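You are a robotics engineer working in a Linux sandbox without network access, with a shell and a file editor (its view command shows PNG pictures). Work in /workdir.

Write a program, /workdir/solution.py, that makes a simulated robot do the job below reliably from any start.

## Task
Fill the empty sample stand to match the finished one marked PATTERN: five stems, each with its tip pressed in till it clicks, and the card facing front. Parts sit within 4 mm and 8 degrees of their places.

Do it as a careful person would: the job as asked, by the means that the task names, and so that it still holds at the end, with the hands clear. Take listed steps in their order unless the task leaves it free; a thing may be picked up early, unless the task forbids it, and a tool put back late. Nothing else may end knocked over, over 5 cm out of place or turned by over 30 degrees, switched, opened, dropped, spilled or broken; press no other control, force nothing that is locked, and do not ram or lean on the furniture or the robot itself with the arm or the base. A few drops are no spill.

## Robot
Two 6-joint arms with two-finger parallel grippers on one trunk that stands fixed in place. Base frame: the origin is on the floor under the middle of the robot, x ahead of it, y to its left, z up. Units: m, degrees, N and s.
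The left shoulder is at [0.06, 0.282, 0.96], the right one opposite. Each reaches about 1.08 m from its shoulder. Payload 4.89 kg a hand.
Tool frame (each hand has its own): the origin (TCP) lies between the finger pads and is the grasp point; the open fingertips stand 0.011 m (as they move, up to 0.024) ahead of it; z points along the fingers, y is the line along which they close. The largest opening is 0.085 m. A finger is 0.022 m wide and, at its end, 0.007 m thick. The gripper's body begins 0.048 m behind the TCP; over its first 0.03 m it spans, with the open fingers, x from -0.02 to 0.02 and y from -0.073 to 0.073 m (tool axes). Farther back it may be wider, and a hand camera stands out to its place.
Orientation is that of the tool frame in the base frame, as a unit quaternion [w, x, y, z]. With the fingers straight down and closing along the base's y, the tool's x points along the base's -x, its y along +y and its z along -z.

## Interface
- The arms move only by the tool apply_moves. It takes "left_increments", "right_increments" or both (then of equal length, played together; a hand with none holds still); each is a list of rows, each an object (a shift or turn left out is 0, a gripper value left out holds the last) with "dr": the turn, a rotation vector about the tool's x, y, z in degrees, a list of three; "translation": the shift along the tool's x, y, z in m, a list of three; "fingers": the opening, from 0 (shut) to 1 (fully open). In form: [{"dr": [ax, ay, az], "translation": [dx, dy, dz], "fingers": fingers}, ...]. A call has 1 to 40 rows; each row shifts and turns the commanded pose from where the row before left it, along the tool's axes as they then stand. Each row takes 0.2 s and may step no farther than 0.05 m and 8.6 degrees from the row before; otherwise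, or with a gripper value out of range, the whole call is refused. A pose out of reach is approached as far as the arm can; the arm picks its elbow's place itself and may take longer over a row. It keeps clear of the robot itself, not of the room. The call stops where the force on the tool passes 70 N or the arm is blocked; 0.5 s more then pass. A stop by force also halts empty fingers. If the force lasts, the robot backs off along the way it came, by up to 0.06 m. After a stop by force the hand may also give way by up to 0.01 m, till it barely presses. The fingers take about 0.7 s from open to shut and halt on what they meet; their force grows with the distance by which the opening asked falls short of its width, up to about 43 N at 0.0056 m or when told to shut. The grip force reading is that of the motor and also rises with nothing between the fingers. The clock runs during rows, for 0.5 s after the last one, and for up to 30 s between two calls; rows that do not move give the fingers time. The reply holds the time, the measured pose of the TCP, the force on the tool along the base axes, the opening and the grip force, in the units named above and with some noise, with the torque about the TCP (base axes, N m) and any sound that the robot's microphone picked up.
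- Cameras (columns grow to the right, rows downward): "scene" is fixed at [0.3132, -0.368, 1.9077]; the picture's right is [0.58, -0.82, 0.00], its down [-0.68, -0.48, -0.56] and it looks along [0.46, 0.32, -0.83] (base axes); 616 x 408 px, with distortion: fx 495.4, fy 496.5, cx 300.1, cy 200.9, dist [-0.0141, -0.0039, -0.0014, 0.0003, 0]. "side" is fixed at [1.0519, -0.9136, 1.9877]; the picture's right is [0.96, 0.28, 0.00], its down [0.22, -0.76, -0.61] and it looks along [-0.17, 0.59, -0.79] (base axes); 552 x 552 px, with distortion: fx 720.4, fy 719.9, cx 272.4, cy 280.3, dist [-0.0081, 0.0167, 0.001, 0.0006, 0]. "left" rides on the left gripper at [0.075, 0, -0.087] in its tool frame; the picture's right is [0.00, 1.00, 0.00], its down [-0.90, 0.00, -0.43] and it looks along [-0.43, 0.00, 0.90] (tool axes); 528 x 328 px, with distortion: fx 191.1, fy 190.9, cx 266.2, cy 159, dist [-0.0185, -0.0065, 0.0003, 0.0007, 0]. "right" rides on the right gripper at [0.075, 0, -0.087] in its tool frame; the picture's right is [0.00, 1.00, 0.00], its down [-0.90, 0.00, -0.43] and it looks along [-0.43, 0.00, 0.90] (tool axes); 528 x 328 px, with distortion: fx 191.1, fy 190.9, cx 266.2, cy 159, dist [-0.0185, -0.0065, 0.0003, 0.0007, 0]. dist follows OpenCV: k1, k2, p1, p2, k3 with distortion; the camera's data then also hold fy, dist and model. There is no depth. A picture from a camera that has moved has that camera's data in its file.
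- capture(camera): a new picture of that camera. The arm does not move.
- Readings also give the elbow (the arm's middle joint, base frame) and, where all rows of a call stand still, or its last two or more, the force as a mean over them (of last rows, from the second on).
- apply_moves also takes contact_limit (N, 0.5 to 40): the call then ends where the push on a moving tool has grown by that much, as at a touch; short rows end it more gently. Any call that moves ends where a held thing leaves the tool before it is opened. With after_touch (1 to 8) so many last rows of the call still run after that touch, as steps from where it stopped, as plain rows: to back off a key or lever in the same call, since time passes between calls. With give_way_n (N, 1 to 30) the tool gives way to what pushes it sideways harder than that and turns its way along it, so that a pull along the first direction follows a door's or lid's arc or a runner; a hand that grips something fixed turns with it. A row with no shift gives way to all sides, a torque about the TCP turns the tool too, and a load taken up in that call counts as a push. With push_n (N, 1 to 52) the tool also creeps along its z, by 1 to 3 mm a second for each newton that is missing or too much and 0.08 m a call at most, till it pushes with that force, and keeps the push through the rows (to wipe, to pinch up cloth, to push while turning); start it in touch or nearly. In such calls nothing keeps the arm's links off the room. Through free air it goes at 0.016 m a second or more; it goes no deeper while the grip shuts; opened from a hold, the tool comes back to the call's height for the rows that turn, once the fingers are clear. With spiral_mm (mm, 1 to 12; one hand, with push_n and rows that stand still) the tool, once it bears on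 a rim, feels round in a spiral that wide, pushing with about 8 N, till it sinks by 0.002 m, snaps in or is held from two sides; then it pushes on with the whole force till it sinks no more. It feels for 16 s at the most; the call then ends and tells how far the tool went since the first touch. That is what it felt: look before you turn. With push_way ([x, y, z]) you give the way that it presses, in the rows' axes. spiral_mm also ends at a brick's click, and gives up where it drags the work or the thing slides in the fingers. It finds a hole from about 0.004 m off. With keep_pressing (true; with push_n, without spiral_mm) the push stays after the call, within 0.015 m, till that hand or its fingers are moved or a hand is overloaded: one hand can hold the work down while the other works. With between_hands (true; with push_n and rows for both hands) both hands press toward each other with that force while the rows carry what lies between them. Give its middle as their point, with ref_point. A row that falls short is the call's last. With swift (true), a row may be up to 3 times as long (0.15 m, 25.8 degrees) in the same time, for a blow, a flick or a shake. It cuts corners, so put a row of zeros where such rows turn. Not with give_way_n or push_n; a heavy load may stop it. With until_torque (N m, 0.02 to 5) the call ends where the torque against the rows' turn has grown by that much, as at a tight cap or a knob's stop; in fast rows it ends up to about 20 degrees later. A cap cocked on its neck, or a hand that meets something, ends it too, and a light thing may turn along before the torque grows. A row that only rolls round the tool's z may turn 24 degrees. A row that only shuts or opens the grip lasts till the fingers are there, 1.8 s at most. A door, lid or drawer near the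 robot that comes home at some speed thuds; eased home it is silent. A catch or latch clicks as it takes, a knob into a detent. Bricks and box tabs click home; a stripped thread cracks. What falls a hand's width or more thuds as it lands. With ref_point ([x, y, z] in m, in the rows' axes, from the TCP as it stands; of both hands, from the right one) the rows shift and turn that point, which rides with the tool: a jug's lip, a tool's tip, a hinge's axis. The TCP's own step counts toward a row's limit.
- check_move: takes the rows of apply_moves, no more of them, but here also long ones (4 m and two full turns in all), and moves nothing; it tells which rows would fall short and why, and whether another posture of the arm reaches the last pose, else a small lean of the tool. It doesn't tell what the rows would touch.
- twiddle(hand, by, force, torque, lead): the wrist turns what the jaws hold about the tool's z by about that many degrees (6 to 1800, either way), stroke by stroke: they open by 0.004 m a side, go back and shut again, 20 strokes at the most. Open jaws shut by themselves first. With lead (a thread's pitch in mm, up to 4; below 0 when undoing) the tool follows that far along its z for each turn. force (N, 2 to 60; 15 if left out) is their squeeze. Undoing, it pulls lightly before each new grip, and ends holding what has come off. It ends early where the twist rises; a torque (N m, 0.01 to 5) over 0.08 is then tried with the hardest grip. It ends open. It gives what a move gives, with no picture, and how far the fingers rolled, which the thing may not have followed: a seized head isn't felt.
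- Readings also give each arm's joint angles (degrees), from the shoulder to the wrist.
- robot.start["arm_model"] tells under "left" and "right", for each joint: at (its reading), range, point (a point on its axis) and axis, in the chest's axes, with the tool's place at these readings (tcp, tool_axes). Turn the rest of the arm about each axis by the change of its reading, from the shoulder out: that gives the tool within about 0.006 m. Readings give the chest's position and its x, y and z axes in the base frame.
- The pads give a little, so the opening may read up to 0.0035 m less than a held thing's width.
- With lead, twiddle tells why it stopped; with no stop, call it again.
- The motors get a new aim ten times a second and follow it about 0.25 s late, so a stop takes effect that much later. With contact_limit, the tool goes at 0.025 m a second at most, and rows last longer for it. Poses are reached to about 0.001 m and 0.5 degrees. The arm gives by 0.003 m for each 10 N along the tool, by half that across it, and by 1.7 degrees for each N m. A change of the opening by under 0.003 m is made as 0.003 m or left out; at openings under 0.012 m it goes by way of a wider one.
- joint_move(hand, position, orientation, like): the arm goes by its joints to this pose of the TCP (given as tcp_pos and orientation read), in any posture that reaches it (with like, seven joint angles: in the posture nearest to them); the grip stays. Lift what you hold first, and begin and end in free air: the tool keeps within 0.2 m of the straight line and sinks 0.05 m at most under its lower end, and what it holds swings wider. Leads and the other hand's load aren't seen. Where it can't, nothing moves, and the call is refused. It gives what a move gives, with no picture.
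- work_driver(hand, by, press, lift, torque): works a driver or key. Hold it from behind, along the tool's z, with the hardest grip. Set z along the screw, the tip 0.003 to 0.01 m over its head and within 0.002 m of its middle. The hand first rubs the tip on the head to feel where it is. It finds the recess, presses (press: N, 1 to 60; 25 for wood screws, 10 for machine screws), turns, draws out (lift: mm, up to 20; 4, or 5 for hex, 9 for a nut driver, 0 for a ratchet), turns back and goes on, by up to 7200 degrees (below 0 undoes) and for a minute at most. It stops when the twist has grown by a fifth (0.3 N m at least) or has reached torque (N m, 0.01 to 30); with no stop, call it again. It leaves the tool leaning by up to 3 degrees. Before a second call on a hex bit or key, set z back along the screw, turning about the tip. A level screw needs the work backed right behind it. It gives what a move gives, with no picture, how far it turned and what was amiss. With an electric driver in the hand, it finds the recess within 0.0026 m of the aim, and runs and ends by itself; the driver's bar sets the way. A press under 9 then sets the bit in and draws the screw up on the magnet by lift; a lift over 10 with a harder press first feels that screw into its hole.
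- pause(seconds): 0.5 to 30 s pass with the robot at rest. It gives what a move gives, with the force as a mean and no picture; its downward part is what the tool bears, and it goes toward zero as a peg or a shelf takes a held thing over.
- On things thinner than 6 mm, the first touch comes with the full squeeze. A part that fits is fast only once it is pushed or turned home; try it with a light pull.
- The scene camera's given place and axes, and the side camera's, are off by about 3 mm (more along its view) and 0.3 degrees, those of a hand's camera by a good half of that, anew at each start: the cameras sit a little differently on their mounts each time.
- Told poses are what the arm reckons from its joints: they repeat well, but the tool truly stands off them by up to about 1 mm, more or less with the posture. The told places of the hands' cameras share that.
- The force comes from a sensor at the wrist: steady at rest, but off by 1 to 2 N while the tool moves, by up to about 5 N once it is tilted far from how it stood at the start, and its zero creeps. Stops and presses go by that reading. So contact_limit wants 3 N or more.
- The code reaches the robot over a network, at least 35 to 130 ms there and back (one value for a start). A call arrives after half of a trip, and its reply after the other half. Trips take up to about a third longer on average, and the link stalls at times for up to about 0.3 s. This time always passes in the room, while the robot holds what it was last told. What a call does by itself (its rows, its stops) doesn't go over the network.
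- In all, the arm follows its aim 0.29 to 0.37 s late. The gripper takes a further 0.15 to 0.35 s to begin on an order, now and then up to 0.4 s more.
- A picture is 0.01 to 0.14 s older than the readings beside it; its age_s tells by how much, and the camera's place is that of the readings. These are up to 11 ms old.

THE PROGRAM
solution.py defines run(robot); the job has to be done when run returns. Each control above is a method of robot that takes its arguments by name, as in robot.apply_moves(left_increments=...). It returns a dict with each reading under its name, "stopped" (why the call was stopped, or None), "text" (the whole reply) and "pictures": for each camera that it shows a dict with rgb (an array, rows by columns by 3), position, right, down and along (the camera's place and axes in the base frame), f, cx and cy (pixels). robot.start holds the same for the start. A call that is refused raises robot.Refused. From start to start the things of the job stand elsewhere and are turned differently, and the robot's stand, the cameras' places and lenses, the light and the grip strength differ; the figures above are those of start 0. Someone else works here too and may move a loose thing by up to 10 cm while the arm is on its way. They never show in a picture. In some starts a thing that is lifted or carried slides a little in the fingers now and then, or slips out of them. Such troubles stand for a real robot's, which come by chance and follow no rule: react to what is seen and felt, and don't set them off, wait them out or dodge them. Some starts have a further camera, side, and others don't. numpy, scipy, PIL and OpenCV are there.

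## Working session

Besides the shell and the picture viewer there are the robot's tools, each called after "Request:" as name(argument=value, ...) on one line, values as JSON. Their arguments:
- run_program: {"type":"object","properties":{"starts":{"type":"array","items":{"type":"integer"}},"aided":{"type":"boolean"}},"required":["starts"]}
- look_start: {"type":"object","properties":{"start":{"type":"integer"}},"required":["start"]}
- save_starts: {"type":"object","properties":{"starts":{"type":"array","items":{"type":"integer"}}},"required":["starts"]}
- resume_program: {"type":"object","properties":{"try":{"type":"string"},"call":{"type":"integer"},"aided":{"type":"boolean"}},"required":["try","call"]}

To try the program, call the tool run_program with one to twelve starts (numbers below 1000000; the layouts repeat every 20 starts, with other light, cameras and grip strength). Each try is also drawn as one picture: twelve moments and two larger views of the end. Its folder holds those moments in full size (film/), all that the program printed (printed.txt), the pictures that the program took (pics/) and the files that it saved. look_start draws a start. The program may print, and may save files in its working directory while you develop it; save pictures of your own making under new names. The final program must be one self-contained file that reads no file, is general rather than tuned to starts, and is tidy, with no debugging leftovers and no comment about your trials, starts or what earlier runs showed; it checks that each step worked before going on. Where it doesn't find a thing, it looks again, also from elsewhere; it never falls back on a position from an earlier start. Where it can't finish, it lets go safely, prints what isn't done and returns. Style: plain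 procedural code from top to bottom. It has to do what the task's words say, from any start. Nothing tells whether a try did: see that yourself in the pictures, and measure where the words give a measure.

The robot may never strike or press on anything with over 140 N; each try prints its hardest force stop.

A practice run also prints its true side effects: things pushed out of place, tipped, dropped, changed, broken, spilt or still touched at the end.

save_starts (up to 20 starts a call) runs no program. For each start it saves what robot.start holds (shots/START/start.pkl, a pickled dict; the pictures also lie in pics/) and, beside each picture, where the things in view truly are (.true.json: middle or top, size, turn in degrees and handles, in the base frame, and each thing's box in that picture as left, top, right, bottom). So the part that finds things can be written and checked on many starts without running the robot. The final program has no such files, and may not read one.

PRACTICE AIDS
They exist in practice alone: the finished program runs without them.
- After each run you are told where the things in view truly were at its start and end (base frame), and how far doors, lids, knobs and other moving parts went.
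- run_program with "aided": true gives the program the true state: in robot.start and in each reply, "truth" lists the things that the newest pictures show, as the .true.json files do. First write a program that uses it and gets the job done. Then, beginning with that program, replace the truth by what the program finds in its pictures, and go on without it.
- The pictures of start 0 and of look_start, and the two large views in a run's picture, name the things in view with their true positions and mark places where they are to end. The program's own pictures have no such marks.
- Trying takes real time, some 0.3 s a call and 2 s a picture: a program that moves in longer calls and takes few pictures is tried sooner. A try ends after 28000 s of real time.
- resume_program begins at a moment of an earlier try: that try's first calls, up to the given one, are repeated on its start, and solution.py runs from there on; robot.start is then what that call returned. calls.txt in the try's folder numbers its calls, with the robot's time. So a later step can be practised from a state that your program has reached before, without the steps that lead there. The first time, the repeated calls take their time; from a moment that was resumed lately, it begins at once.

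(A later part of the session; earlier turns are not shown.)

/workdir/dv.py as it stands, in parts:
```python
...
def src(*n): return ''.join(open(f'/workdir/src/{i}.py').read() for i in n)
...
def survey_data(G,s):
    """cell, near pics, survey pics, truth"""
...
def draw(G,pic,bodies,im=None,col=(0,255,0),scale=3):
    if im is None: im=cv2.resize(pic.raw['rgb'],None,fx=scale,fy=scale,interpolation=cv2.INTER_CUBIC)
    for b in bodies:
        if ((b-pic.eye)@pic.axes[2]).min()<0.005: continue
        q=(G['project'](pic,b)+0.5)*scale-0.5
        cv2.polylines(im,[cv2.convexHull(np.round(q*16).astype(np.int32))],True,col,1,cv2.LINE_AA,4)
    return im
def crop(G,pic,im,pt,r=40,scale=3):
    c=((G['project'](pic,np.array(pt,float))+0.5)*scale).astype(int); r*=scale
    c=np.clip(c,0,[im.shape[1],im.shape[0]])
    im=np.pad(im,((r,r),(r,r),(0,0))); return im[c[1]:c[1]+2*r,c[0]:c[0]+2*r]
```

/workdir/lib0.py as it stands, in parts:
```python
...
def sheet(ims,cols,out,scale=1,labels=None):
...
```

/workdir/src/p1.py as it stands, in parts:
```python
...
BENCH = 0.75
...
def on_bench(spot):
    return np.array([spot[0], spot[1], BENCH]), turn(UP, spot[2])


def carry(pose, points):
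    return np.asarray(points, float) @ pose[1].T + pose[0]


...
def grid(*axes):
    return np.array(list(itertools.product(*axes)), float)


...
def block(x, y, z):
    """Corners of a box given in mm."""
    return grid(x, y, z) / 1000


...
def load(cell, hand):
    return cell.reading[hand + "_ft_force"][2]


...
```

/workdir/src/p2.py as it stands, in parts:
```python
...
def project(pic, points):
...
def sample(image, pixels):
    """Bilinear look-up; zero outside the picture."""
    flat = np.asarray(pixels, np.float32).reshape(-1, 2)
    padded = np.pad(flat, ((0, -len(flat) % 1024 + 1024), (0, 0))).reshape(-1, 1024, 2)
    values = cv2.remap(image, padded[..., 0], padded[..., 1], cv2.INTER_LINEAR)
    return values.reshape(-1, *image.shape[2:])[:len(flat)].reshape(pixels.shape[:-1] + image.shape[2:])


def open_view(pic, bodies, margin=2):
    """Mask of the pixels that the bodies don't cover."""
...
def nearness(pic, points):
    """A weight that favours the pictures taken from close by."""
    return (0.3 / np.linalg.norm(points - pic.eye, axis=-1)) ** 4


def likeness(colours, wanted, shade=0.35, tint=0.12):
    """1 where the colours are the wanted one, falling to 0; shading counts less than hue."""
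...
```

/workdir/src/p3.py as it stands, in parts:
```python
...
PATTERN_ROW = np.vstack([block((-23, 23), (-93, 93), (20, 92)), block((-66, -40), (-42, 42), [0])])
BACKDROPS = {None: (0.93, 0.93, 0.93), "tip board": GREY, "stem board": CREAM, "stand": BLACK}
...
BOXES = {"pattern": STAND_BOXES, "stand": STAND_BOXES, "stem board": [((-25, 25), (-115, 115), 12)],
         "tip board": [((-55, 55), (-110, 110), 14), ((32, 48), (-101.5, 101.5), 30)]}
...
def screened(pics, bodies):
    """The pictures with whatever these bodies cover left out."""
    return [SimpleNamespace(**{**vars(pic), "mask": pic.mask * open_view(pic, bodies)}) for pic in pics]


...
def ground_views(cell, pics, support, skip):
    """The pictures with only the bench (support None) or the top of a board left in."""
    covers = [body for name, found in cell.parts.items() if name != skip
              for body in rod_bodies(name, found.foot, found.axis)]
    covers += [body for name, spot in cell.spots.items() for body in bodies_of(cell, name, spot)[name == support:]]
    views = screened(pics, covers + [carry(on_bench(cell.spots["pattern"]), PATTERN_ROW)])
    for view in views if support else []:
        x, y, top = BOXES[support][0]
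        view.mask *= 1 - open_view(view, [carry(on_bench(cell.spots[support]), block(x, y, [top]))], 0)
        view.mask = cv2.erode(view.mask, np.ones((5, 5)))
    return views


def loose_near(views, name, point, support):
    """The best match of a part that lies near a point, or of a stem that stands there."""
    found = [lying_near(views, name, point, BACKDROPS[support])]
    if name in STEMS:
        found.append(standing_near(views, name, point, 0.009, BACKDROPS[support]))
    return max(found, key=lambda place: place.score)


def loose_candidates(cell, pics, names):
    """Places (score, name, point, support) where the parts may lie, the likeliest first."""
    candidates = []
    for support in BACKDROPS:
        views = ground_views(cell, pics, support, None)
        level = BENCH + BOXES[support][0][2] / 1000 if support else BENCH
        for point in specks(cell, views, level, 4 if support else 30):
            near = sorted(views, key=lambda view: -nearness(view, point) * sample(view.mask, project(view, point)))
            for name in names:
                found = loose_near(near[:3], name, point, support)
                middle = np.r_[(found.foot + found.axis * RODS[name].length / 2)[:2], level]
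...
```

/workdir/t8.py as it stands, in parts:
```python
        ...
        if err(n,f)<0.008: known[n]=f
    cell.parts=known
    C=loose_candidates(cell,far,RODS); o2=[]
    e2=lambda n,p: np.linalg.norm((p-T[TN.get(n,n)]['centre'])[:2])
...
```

View /workdir/v/a110.png

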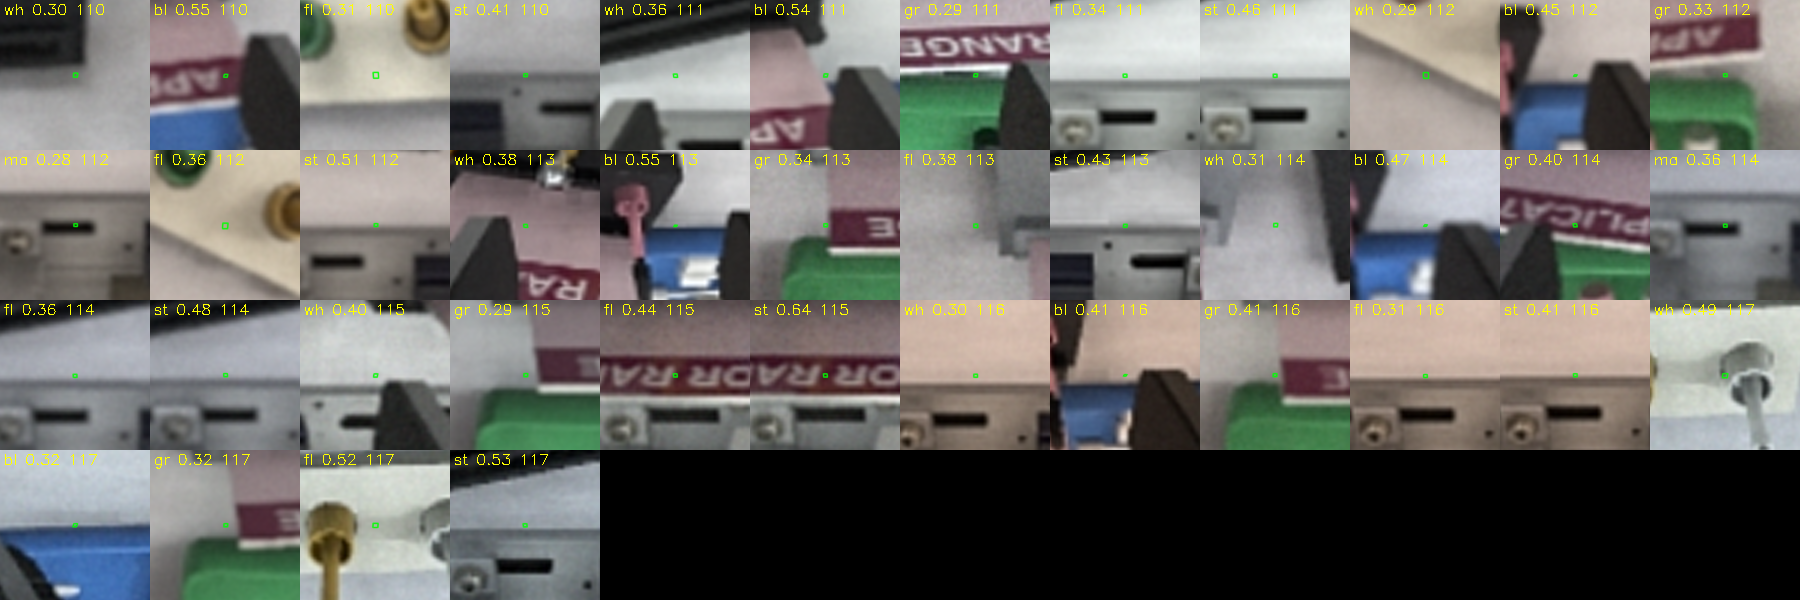

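```bash
cd /workdir && cat > t10.py <<'E'
from dv import *
import time,sys
exec(src('p1','p2','p3'))
np.set_printoptions(precision=2,suppress=True,linewidth=250)
SP=pickle.load(open('v/spots.pkl','rb')); ims=[]
for s in range(110,120):
    cell,near,far,T=survey_data(globals(),s); cell.spots=SP[s]; cell.parts={}
    views=ground_views(cell,far,None,None)
    xs=np.arange(cell.area[0]-0.06,cell.area[1]+0.05,0.002); ys=np.arange(cell.spots['tip board'][1]-0.1,cell.spots['pattern'][1]+0.1,0.004)
    P=grid(xs,ys,[BENCH]).reshape(len(xs),len(ys),3); tot=0;w=1e-3
    for v in views:
        px=project(v,P); k=(sample(v.mask,px)>0.99)*nearness(v,P); tot=tot+k*likeness(sample(v.image,px),BACKDROPS[None],0.2,0.05); w=w+k
    prof=tot.sum(1)/w.sum(1); i=np.flatnonzero(prof>0.5)
    print(s,np.round([xs[i[0]],xs[i[-1]],xs[i[-1]]-xs[i[0]]],3),np.round(cell.area[:2],3),prof[i[0]-3:i[0]+3],prof[i[-1]-6:i[-1]+12])
    if s in(114,115):
        for n in ['mascara brush']:
            for p in far[4:6]: ims.append(crop(globals(),p,draw(globals(),p,[]),T[n]['centre'],50))
sheet(ims,4,'v/a.png')
E
python t10.py
```

```text
110 [0.55 0.82 0.27] [0.55 0.83] [0.   0.   0.   0.72 0.89 0.89] [0.9  0.9  0.89 0.88 0.85 0.79 0.62 0.43 0.35 0.32 0.33 0.33 0.32 0.31 0.29 0.24 0.2  0.17]
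111 [0.7  0.97 0.27] [0.71 0.99] [0.   0.   0.24 0.88 0.9  0.9 ] [0.91 0.9  0.88 0.85 0.82 0.77 0.63 0.38 0.29 0.26 0.29 0.31 0.3  0.3  0.31 0.27 0.21 0.19]
112 [0.6  0.87 0.27] [0.61 0.9 ] [0.   0.   0.33 0.85 0.9  0.89] [0.88 0.89 0.89 0.89 0.88 0.84 0.67 0.45 0.35 0.32 0.33 0.35 0.35 0.35 0.33 0.29 0.22 0.18]
113 [0.6  0.87 0.27] [0.6  0.88] [0.   0.   0.05 0.88 0.88 0.87] [0.85 0.85 0.85 0.84 0.82 0.81 0.64 0.4  0.31 0.31 0.34 0.37 0.38 0.36 0.35 0.28 0.18 0.13]
114 [0.65 0.92 0.27] [0.66 0.94] [0.   0.   0.26 0.92 0.91 0.91] [0.94 0.94 0.93 0.91 0.89 0.84 0.64 0.36 0.3  0.31 0.37 0.41 0.41 0.38 0.36 0.28 0.2  0.17]
115 [0.5  0.78 0.28] [0.49 0.77] [0.   0.   0.38 0.87 0.88 0.87] [0.9  0.81 0.46 0.36 0.36 0.47 0.54 0.45 0.42 0.4  0.35 0.24 0.2  0.18 0.17 0.15 0.14 0.18]
116 [0.65 0.93 0.27] [0.65 0.93] [0.   0.   0.02 0.75 0.88 0.88] [0.9  0.91 0.91 0.9  0.88 0.8  0.55 0.4  0.33 0.33 0.35 0.36 0.36 0.35 0.33 0.27 0.21 0.15]
117 [0.65 0.92 0.27] [0.66 0.94] [0.   0.   0.03 0.82 0.93 0.92] [0.89 0.89 0.88 0.87 0.85 0.8  0.69 0.4  0.36 0.35 0.39 0.42 0.4  0.39 0.38 0.33 0.23 0.18]
118 [0.7  0.97 0.27] [0.69 0.97] [0.   0.   0.01 0.77 0.93 0.93] [0.9  0.91 0.92 0.92 0.83 0.77 0.61 0.37 0.3  0.29 0.32 0.34 0.35 0.35 0.34 0.29 0.22 0.18]
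119 [0.6  0.87 0.27] [0.61 0.89] [0.   0.   0.03 0.89 0.93 0.93] [0.91 0.91 0.9  0.88 0.86 0.78 0.63 0.45 0.35 0.34 0.36 0.39 0.39 0.38 0.37 0.33 0.23 0.18]
```

View /workdir/v/a.png

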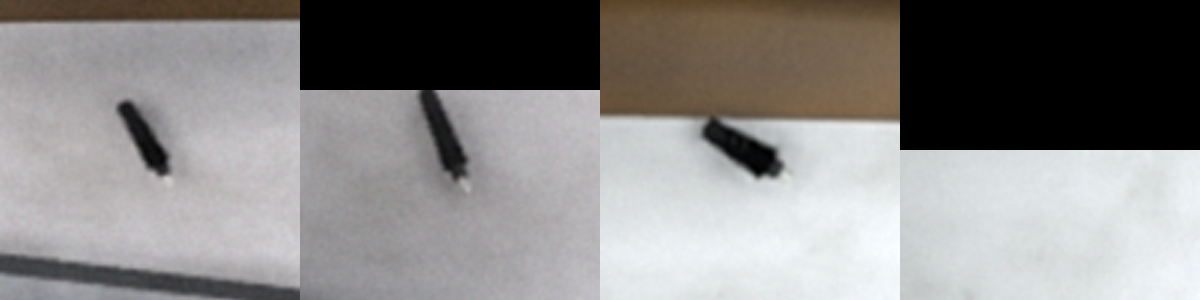

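```bash
cd /workdir && python - <<'E'
s=open('src/p3.py').read()
s=s.replace('''    views = screened(pics, covers + [carry(on_bench(cell.spots["pattern"]), PATTERN_ROW)])
    for view in views if support else []:
        x, y, top = BOXES[support][0]
        view.mask *= 1 - open_view(view, [carry(on_bench(cell.spots[support]), block(x, y, [top]))], 0)
        view.mask = cv2.erode(view.mask, np.ones((5, 5)))
    return views
''','''    views = screened(pics, covers + [carry(on_bench(cell.spots["pattern"]), PATTERN_ROW)])
    if support:
        x, y, top = BOXES[support][0]
        tiles = [carry(on_bench(cell.spots[support]), block(x, y, [top]))]
    else:
        tiles = [grid(cell.area[:2], (y, y + 0.051), [BENCH]) for y in np.arange(*cell.area[2:], 0.05)]
    for view in views:
        view.mask *= cv2.erode(1 - open_view(view, tiles, 0), np.ones((3, 3)))
    return views


def measure_area(cell, pics):
    """Find the strip of bare bench between the front edge and the fixtures at the back."""
    front, back, right, left = cell.area
    cell.area = front - 0.06, back + 0.06, right, left
    xs, ys = np.arange(*cell.area[:2], 0.002), np.arange(right + 0.15, left - 0.1, 0.004)
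    cells = grid(xs, ys, [BENCH]).reshape(len(xs), len(ys), 3)
    total, weights = 0.0, 1e-3
    for view in ground_views(cell, pics, None, None):
        pixels = project(view, cells)
        weight = (sample(view.mask, pixels) > 0.99) * nearness(view, cells)
        total = total + weight * likeness(sample(view.image, pixels), BACKDROPS[None], 0.2, 0.05)
        weights = weights + weight
    bare = xs[total.sum(1) / weights.sum(1) > 0.65]
    cell.area = (bare[0], bare[-1], right, left) if len(bare) > 100 else (front, back, right, left)
''')
open('src/p3.py','w').write(s)
s=open('t8.py').read()
s=s.replace("cell.parts=known\n","cell.parts=known; measure_area(cell,far); print(np.round(cell.area[:2],3),end='')\n")
open('t8.py','w').write(s)
E
python t8.py 110 111 112 113 114 115 116 117 & python t8.py 118 119 100 101 106 107 109 > v/o2; wait; cat v/o2
```

```text
[0.55 0.82]110|pi     /0.03|wh     /0.35|bl     /0.01|go     /0.01|gr     /0.01|li 0.43/0.09|ma 0.68/0.18|si 0.37/0.11|fl     /0.42|st     /0.31|18.7
[0.7  0.97]111|pi     /0.03|wh     /0.32|bl     /0.01|go     /0.01|gr     /0.01|li 0.69/0.07|ma 0.70/0.16|si     /0.07|fl     /0.33|st     /0.25|17.0
[0.6  0.87]112|pi     /0.04|wh     /0.40|bl     /0.01|go     /0.02|gr     /0.02|li 0.60/0.09|ma 0.72/0.18|si     /0.08|fl     /0.41|st     /0.37|18.5
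[0.6  0.87]113|pi     /0.03|wh     /0.34|bl     /0.01|go     /0.01|gr     /0.02|li 0.73/0.06|ma 0.65/0.12|si 0.68/0.06|fl     /0.38|st     /0.39|18.9
[0.65 0.92]114|pi     /0.04|wh     /0.34|bl     /0.01|go     /0.02|gr     /0.01|li 0.48/0.09|ma 0.00/0.17|si 0.58/0.10|fl     /0.39|st     /0.31|19.5
[0.5  0.77]115|pi     /0.04|wh     /0.36|bl     /0.02|go     /0.01|gr     /0.02|li 0.69/0.06|ma 0.45/0.18|si 0.64/0.05|fl     /0.37|st     /0.48|19.7
[0.65 0.92]116|pi     /0.03|wh     /0.30|bl     /0.01|go     /0.01|gr     /0.01|li 0.69/0.07|ma 0.69/0.17|si 0.63/0.06|fl     /0.33|st     /0.40|19.6
[0.65 0.92]117|pi     /0.05|wh     /0.57|bl     /0.01|go     /0.01|gr     /0.02|li 0.60/0.07|ma 0.65/0.13|si 0.45/0.07|fl     /0.61|st     /0.40|19.4
[0.7  0.97]118|pi     /0.04|wh     /0.46|bl     /0.01|go     /0.03|gr     /0.01|li 0.62/0.13|ma 0.36/0.13|si 0.70/0.14|fl     /0.70|st     /0.52|18.1
[0.6  0.87]119|pi     /0.03|wh     /0.32|bl     /0.01|go     /0.12|gr     /0.02|li 0.31/0.06|ma 0.75/0.14|si     /0.06|fl     /0.30|st     /0.38|17.3
[0.71 0.97]100|pi     /0.04|wh     /0.48|bl     /0.01|go     /0.01|gr     /0.02|li 0.71/0.06|ma 0.73/0.19|si 0.67/0.06|fl     /0.28|st     /0.39|14.8
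[0.71 0.97]101|pi     /0.06|wh     /0.48|bl     /0.00|go     /0.04|gr     /0.01|li 0.59/0.07|ma 0.00/0.18|si 0.57/0.07|fl     /0.41|st     /0.32|15.0
[0.71 0.97]106|pi     /0.04|wh     /0.37|bl     /0.01|go     /0.01|gr     /0.01|li 0.67/0.08|ma 0.54/0.16|si     /0.07|fl     /0.38|st     /0.47|15.4
[0.51 0.77]107|pi     /0.07|wh     /0.50|bl     /0.01|go     /0.02|gr     /0.01|li 0.53/0.06|ma 0.67/0.21|si 0.44/0.06|fl     /0.66|st     /0.43|15.4
[0.61 0.87]109|pi     /0.03|wh     /0.31|bl     /0.00|go     /0.01|gr     /0.02|li 0.49/0.07|ma 0.52/0.21|si 0.58/0.08|fl 0.37/0.27|st     /0.27|14.5
```

View /workdir/v/a110.png

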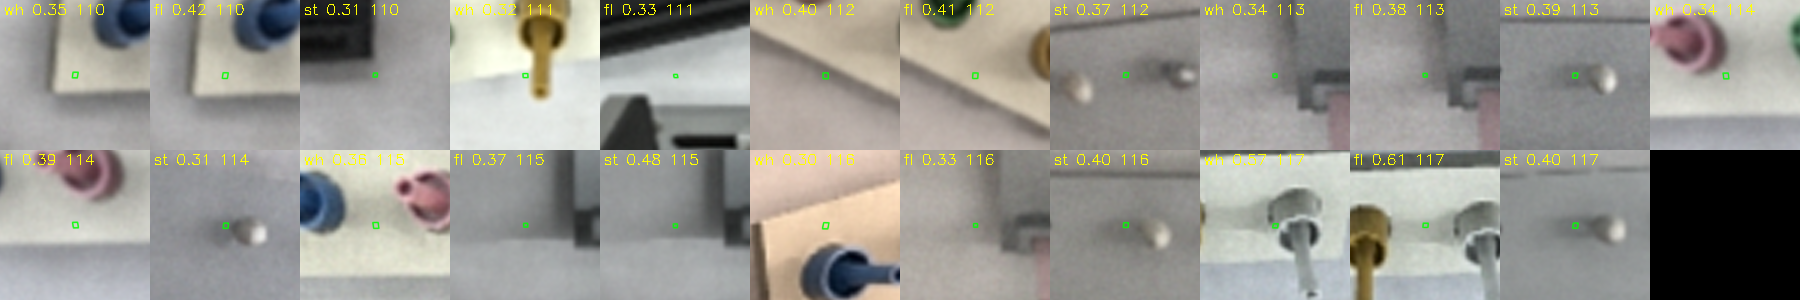

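```bash
cd /workdir && ls -la . src runs | head -100 && cat src/p1.py
```

```text
.:
total 172
drwxr-xr-x  8 agent agent  4096 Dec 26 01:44 .
drwxr-xr-x 22 root  root   4096 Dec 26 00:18 ..
-rw-r--r--  1 agent agent   586 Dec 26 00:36 a2.py
-rw-r--r--  1 agent agent  1445 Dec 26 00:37 a3.py
-rw-r--r--  1 agent agent  3904 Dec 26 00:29 base0.py
-rw-r--r--  1 agent agent   924 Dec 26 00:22 dump.py
-rw-r--r--  1 agent agent  3295 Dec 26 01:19 dv.py
-rw-r--r--  1 agent agent  1642 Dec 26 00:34 e1.py
-rw-r--r--  1 agent agent   665 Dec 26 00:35 e2.py
-rw-r--r--  1 agent agent  1607 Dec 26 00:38 e3.py
-rw-r--r--  1 agent agent  2731 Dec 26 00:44 e4.py
-rw-r--r--  1 agent agent  1065 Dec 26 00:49 e5.py
-rw-r--r--  1 agent agent  1096 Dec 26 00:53 e6.py
-rw-r--r--  1 agent agent  5185 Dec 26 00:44 exp0.py
-rw-r--r--  1 agent agent  7397 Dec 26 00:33 fit0.py
-rw-r--r--  1 agent agent  2863 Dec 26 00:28 lib0.py
-rw-r--r--  1 agent agent   101 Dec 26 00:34 mk.sh
drwxr-xr-x  2 agent agent  4096 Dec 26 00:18 pics
drwxr-xr-x 34 agent agent  4096 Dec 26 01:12 runs
drwxr-xr-x 22 agent agent  4096 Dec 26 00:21 shots
-rw-r--r--  1 agent agent 28720 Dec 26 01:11 solution.py
drwxr-xr-x  2 agent agent  4096 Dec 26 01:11 src
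drwxr-xr-x  3 agent agent  4096 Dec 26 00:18 start0
-rw-r--r--  1 agent agent   754 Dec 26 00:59 t1.py
-rw-r--r--  1 agent agent  1053 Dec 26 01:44 t10.py
-rw-r--r--  1 agent agent  1686 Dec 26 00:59 t2.py
-rw-r--r--  1 agent agent   717 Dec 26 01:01 t3.py
-rw-r--r--  1 agent agent   161 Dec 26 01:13 t4.py
-rw-r--r--  1 agent agent   181 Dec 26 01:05 t5.py
-rw-r--r--  1 agent agent   902 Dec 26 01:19 t6.py
-rw-r--r--  1 agent agent   742 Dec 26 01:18 t7.py
-rw-r--r--  1 agent agent  1360 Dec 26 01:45 t8.py
-rw-r--r--  1 agent agent   796 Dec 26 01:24 t9.py
drwxr-xr-x  2 agent agent  4096 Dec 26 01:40 v

runs:
total 136
drwxr-xr-x 34 agent agent 4096 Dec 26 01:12 .
drwxr-xr-x  8 agent agent 4096 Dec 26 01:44 ..
drwxr-xr-x  4 agent agent 4096 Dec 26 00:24 002_start0
drwxr-xr-x  4 agent agent 4096 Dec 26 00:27 003_start0
drwxr-xr-x  4 agent agent 4096 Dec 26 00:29 004_start0
drwxr-xr-x  4 agent agent 4096 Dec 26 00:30 005_start0
drwxr-xr-x  4 agent agent 4096 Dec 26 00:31 006_start2
drwxr-xr-x  4 agent agent 4096 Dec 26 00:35 007_start2
drwxr-xr-x  4 agent agent 4096 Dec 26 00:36 008_start2
drwxr-xr-x  4 agent agent 4096 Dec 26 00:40 009_start2
drwxr-xr-x  4 agent agent 4096 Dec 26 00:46 010_start2
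drwxr-xr-x  4 agent agent 4096 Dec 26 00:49 011_start2
drwxr-xr-x  4 agent agent 4096 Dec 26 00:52 012_start2
drwxr-xr-x  4 agent agent 4096 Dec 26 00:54 013_start2
drwxr-xr-x  4 agent agent 4096 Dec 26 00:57 014_start100
drwxr-xr-x  4 agent agent 4096 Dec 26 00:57 014_start101
drwxr-xr-x  4 agent agent 4096 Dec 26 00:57 014_start102
drwxr-xr-x  4 agent agent 4096 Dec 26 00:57 014_start103
drwxr-xr-x  4 agent agent 4096 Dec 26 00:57 014_start104
drwxr-xr-x  4 agent agent 4096 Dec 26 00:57 014_start105
drwxr-xr-x  4 agent agent 4096 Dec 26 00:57 014_start106
drwxr-xr-x  4 agent agent 4096 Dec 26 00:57 014_start107
drwxr-xr-x  4 agent agent 4096 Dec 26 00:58 014_start108
drwxr-xr-x  4 agent agent 4096 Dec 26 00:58 014_start109
drwxr-xr-x  4 agent agent 4096 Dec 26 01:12 015_start110
drwxr-xr-x  4 agent agent 4096 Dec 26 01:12 015_start111
drwxr-xr-x  4 agent agent 4096 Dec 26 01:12 015_start112
drwxr-xr-x  4 agent agent 4096 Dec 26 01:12 015_start113
drwxr-xr-x  4 agent agent 4096 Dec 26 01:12 015_start114
drwxr-xr-x  4 agent agent 4096 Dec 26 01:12 015_start115
drwxr-xr-x  4 agent agent 4096 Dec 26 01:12 015_start116
drwxr-xr-x  4 agent agent 4096 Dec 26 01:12 015_start117
drwxr-xr-x  4 agent agent 4096 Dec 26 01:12 015_start118
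drwxr-xr-x  4 agent agent 4096 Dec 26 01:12 015_start119

src:
total 64
drwxr-xr-x 2 agent agent  4096 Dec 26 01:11 .
drwxr-xr-x 8 agent agent  4096 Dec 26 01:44 ..
-rw-r--r-- 1 agent agent  1152 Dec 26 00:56 c1.py
-rw-r--r-- 1 agent agent  1230 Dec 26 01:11 c2.py
-rw-r--r-- 1 agent agent   808 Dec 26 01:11 dev.py
-rw-r--r-- 1 agent agent 10467 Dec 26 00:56 p1.py
-rw-r--r-- 1 agent agent 10297 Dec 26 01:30 p2.py
-rw-r--r-- 1 agent agent 16535 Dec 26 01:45 p3.py
"""Fill the empty sample stand to match the one marked PATTERN.

Lengths are in metres and angles in degrees.  A pose is (position, rotation matrix) in the base
frame; a "spot" is (x, y, yaw) of a thing that stands flat on the bench, with its own x pointing
away from the robot.
"""
import itertools
from types import SimpleNamespace

import cv2
import numpy as np
from scipy.optimize import linear_sum_assignment
from scipy.spatial import cKDTree
from scipy.spatial.transform import Rotation

# ---------------------------------------------------------------- geometry

UP = np.array([0.0, 0.0, 1.0])
FINGERS_DOWN = np.diag([-1.0, 1.0, -1.0])
BENCH = 0.75
SAFE_HEIGHT = 0.92


class Setback(Exception):
    """A step did not work out; the job goes on after a fresh look."""


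def unit(v):
    return np.asarray(v, float) / max(np.linalg.norm(v), 1e-12)


def turn(axis, degrees=1.0):
    return Rotation.from_rotvec(np.asarray(axis, float) * degrees, degrees=True).as_matrix()


def heading(degrees):
    return np.array([np.cos(np.radians(degrees)), np.sin(np.radians(degrees)), 0.0])


def bearing(v):
    return np.degrees(np.arctan2(v[1], v[0]))


def wrap(degrees):
    return (degrees + 180.0) % 360.0 - 180.0


def swing(a, b):
    """Rotation vector of the shortest turn from direction a to direction b."""
    cross = np.cross(unit(a), unit(b))
    return unit(cross) * np.degrees(np.arctan2(np.linalg.norm(cross), unit(a) @ unit(b)))


def tool(azimuth, tilt, roll=0.0):
    """Fingers down, leaning to point along the azimuth; the camera is on the rear side."""
    return turn(UP, azimuth) @ turn([1, 0, 0], roll) @ turn([0, 1, 0], -tilt) @ FINGERS_DOWN


def on_bench(spot):
    return np.array([spot[0], spot[1], BENCH]), turn(UP, spot[2])


def carry(pose, points):
    return np.asarray(points, float) @ pose[1].T + pose[0]


def local(pose, points):
    return (np.asarray(points, float) - pose[0]) @ pose[1]


def shifted(pose, by):
    return pose[0] + np.asarray(by, float), pose[1]


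def grid(*axes):
    return np.array(list(itertools.product(*axes)), float)


def span(reach, step):
    return np.arange(-round(reach / step), round(reach / step) + 1) * step


def block(x, y, z):
    """Corners of a box given in mm."""
    return grid(x, y, z) / 1000


def lathe(*profile, at=(0, 0)):
    """Points of a convex round body from (height, radius) pairs in mm."""
    return np.array([[at[0] + r * np.cos(a), at[1] + r * np.sin(a), h] for h, r in profile
                     for a in np.arange(24) * np.pi / 12]) / 1000


# ---------------------------------------------------------------- reach and clearance

SIDE = {"left": 1, "right": -1}
OTHER = {"left": "right", "right": "left"}
JOINT_LOW = np.array([-165, -90, 14, -60, 20, -170])
JOINT_HIGH = np.array([165, 105, 160, 268, 160, 170])
FULL_OPENING = 0.085


def posture(hand, pose):
    """Joint angles and the centres of the wrist's housings, or None if out of reach."""
    side, (position, axes) = SIDE[hand], pose
    shoulder = np.array([0.06, side * 0.42, 0.96])
    wrist = position - 0.242 * axes[:, 2]
    away = wrist - shoulder
    if np.hypot(*away[:2]) < 0.2:
        return None
    pan = bearing(away) + side * np.degrees(np.arcsin(0.134 / np.hypot(*away[:2])))
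    ahead, across = heading(pan), heading(pan + 90)
    link = unit(np.cross(axes[:, 2], across))
    out, high = (away - 0.1 * link) @ ahead, (away - 0.1 * link)[2]
    bend = (out ** 2 + high ** 2 - 0.425 ** 2 - 0.392 ** 2) / (2 * 0.425 * 0.392)
    if abs(bend) >= 1:
        return None
    elbow = np.arccos(bend)
    lift = np.arctan2(out, high) - np.arctan2(0.392 * np.sin(elbow), 0.425 + 0.392 * bend)
    level = np.cross(across, link)
    joints = np.degrees([
        -side * np.radians(pan), lift, elbow, lift + elbow - np.arctan2(-link[2], link @ ahead),
        np.pi / 2 + np.arctan2(side * np.cross(level, axes[:, 2]) @ link, level @ axes[:, 2]),
        np.arctan2(side * np.cross(link, axes[:, 0]) @ axes[:, 2], -link @ axes[:, 0])])
    if (joints < JOINT_LOW).any() or (joints > JOINT_HIGH).any():
        return None
    housing = wrist - 0.1 * link
    return joints, np.array([wrist, housing, housing + side * 0.134 * across])


def finger_end(opening):
    """How far the fingertips stand ahead of the TCP."""
    return np.sqrt(0.0571 ** 2 - (opening / 2 - 0.0052) ** 2) - 0.0329


def hand_sections(opening):
    """The gripper as lofts of (z, x from, x to, half width) in mm."""
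    end, half = finger_end(opening) * 1000, opening * 500
    return [[(end, -11, 11, half + 8), (end - 5, -11, 11, half + 13), (end - 22, -11, 11, half + 15),
             (end - 25, -17, 17, half + 22), (end - 44, -19, 19, half + 34),
             (-65, -20, 20, 66 + 0.3 * half), (-80, -36, 36, 60), (-95, -39, 39, 42),
             (-200, -42, 42, 42)],
            [(-79, -58, -30, 26), (-121, -58, -30, 26)],
            [(-79, 40, 104, 15), (-113, 40, 104, 15)]]


def hand_points(opening):
    """Points on the gripper's surface, in the tool frame."""
    points = []
    for loft in hand_sections(opening):
        for a, b in zip(loft, loft[1:]):
            for z, x0, x1, y in np.linspace(a, b, int((a[0] - b[0]) / 10) + 2):
                xs = np.linspace(x0, x1, int((x1 - x0) / 9) + 2)
                ys = np.linspace(-y, y, int(y / 4.5) + 2)
                points += [block(xs, (-y, y), [z]), block((x0, x1), ys, [z])]
    return np.vstack(points)


def prism(spot, x, y, height):
    """An obstacle on the bench: a box given in mm in the frame of a spot."""
    centre = carry(on_bench(spot), [sum(x) / 2000, sum(y) / 2000, 0])
    return [centre[0], centre[1], *heading(spot[2])[:2], (x[1] - x[0]) / 2000, (y[1] - y[0]) / 2000,
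            BENCH + height / 1000]


def distance(points, prisms):
    """Distance from each point to the nearest obstacle; negative inside one."""
    x, y, cos, sin, half_x, half_y, top = np.array(prisms).T
    dx, dy = points[:, :1] - x, points[:, 1:2] - y
    gaps = np.array([abs(dx * cos + dy * sin) - half_x, abs(dy * cos - dx * sin) - half_y,
                     points[:, 2:] - top])
    return (np.linalg.norm(np.maximum(gaps, 0), axis=0) + np.minimum(gaps.max(0), 0)).min(1)


def clearance(hand, pose, shape, prisms):
    """Least gap between the hand and the obstacles; -1 if the pose is out of reach."""
    arm = posture(hand, pose)
    if arm is None or posture(hand, shifted(pose, 0.03 * UP)) is None:
        return -1.0
    points = carry(pose, shape)
    return min(distance(points, prisms).min(), points[shape[:, 2] < -0.04, 2].min() - BENCH,
               distance(arm[1], prisms).min() - 0.07, arm[1][:, 2].min() - BENCH - 0.07)


# ---------------------------------------------------------------- motion

def measured(cell, hand):
    w, x, y, z = cell.reading[hand + "_orientation"]
    return np.array(cell.reading[hand + "_tcp_pos"]), Rotation.from_quat([x, y, z, w]).as_matrix()


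def opening(cell, hand):
    return float(np.clip(cell.reading[hand + "_opening"], 0, FULL_OPENING))


def load(cell, hand):
    return cell.reading[hand + "_ft_force"][2]


def lean_and_azimuth(axes):
    lean = swing(-UP, axes[:, 2])
    return lean, bearing((turn(lean, -1) @ axes @ FINGERS_DOWN)[:, 0])


def poses_between(hand, start, goal, step):
    """A straight path on which the wrist rolls the way that keeps it inside its range."""
    (lean0, azimuth0), (lean1, azimuth1) = lean_and_azimuth(start[1]), lean_and_azimuth(goal[1])
    twist = wrap(azimuth1 - azimuth0)
    first, last = posture(hand, start), posture(hand, goal)
    if first and last:
        change = last[0] - first[0]
        twist += 360 * round((SIDE[hand] * (change[5] - change[0]) - twist) / 360)
    count = int(np.ceil(max(np.linalg.norm(goal[0] - start[0]) / step - 1e-3,
                            (np.linalg.norm(lean1 - lean0) + abs(twist)) / 8, 1)))
    return [(start[0] + (goal[0] - start[0]) * t,
             turn(lean0 + (lean1 - lean0) * t) @ tool(azimuth0 + twist * t, 0))
            for t in np.arange(1, count + 1) / count]


def move(cell, hand, *goals, step=0.03, fingers=None, rest=1, touch=None):
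    """Go through the poses in straight lines.  Returns True if a touch ended the move.

    The robot takes rows to 0.1 mm and 0.01 degrees, so the commanded pose is tracked with rows
    that are rounded likewise."""
    path = [cell.aim[hand]]
    for goal in goals:
        path += poses_between(hand, path[-1], goal, step)
    path = path[1:] + [path[-1]] * rest
    options = {"contact_limit": touch} if touch else {}
    for first in range(0, len(path), 40):
        rows = []
        for position, axes in path[first:first + 40]:
            here, facing = cell.aim[hand]
            shift = np.round((position - here) @ facing, 4)
            spin = np.round(Rotation.from_matrix(facing.T @ axes).as_rotvec(degrees=True), 2)
            cell.aim[hand] = here + facing @ shift, facing @ turn(spin)
            rows.append({"translation": shift.tolist(), "dr": spin.tolist()})
        if fingers is not None:
            rows[0]["fingers"] = min(fingers / FULL_OPENING, 1.0)
        cell.reading = cell.robot.apply_moves(**{hand + "_increments": rows}, **options)
        if cell.reading["stopped"]:
            cell.aim[hand] = measured(cell, hand)
            if touch:
                return True
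            raise Setback(f"the {hand} hand's move was cut short: {cell.reading['stopped']}")
    return False


def set_fingers(cell, hand, width):
    move(cell, hand, fingers=width)
    return opening(cell, hand)


def travel(cell, hand, goal, height=SAFE_HEIGHT, fingers=None):
    """Rise clear of everything on the bench, cross over, and come straight down to the goal."""
    def above(pose):
        for z in np.arange(height, pose[0][2], -0.01):
            if posture(hand, (np.r_[pose[0][:2], z], pose[1])):
                return np.r_[pose[0][:2], z], pose[1]
        return pose

    move(cell, hand, above(cell.aim[hand]), above(goal), goal, fingers=fingers)
    error = measured(cell, hand)[0] - cell.aim[hand][0]
    cell.aim[hand] = shifted(cell.aim[hand], error if np.linalg.norm(error) > 0.002 else error / 2)
    if np.linalg.norm(error) > 0.01:
        raise Setback(f"the {hand} hand fell short of its goal")


def park(cell, hand):
    goal = np.array([0.45, SIDE[hand] * 0.5, 1.0]), tool(0, 0)
    if np.linalg.norm(cell.aim[hand][0] - goal[0]) > 0.01:
        travel(cell, hand, goal, fingers=FULL_OPENING)
```

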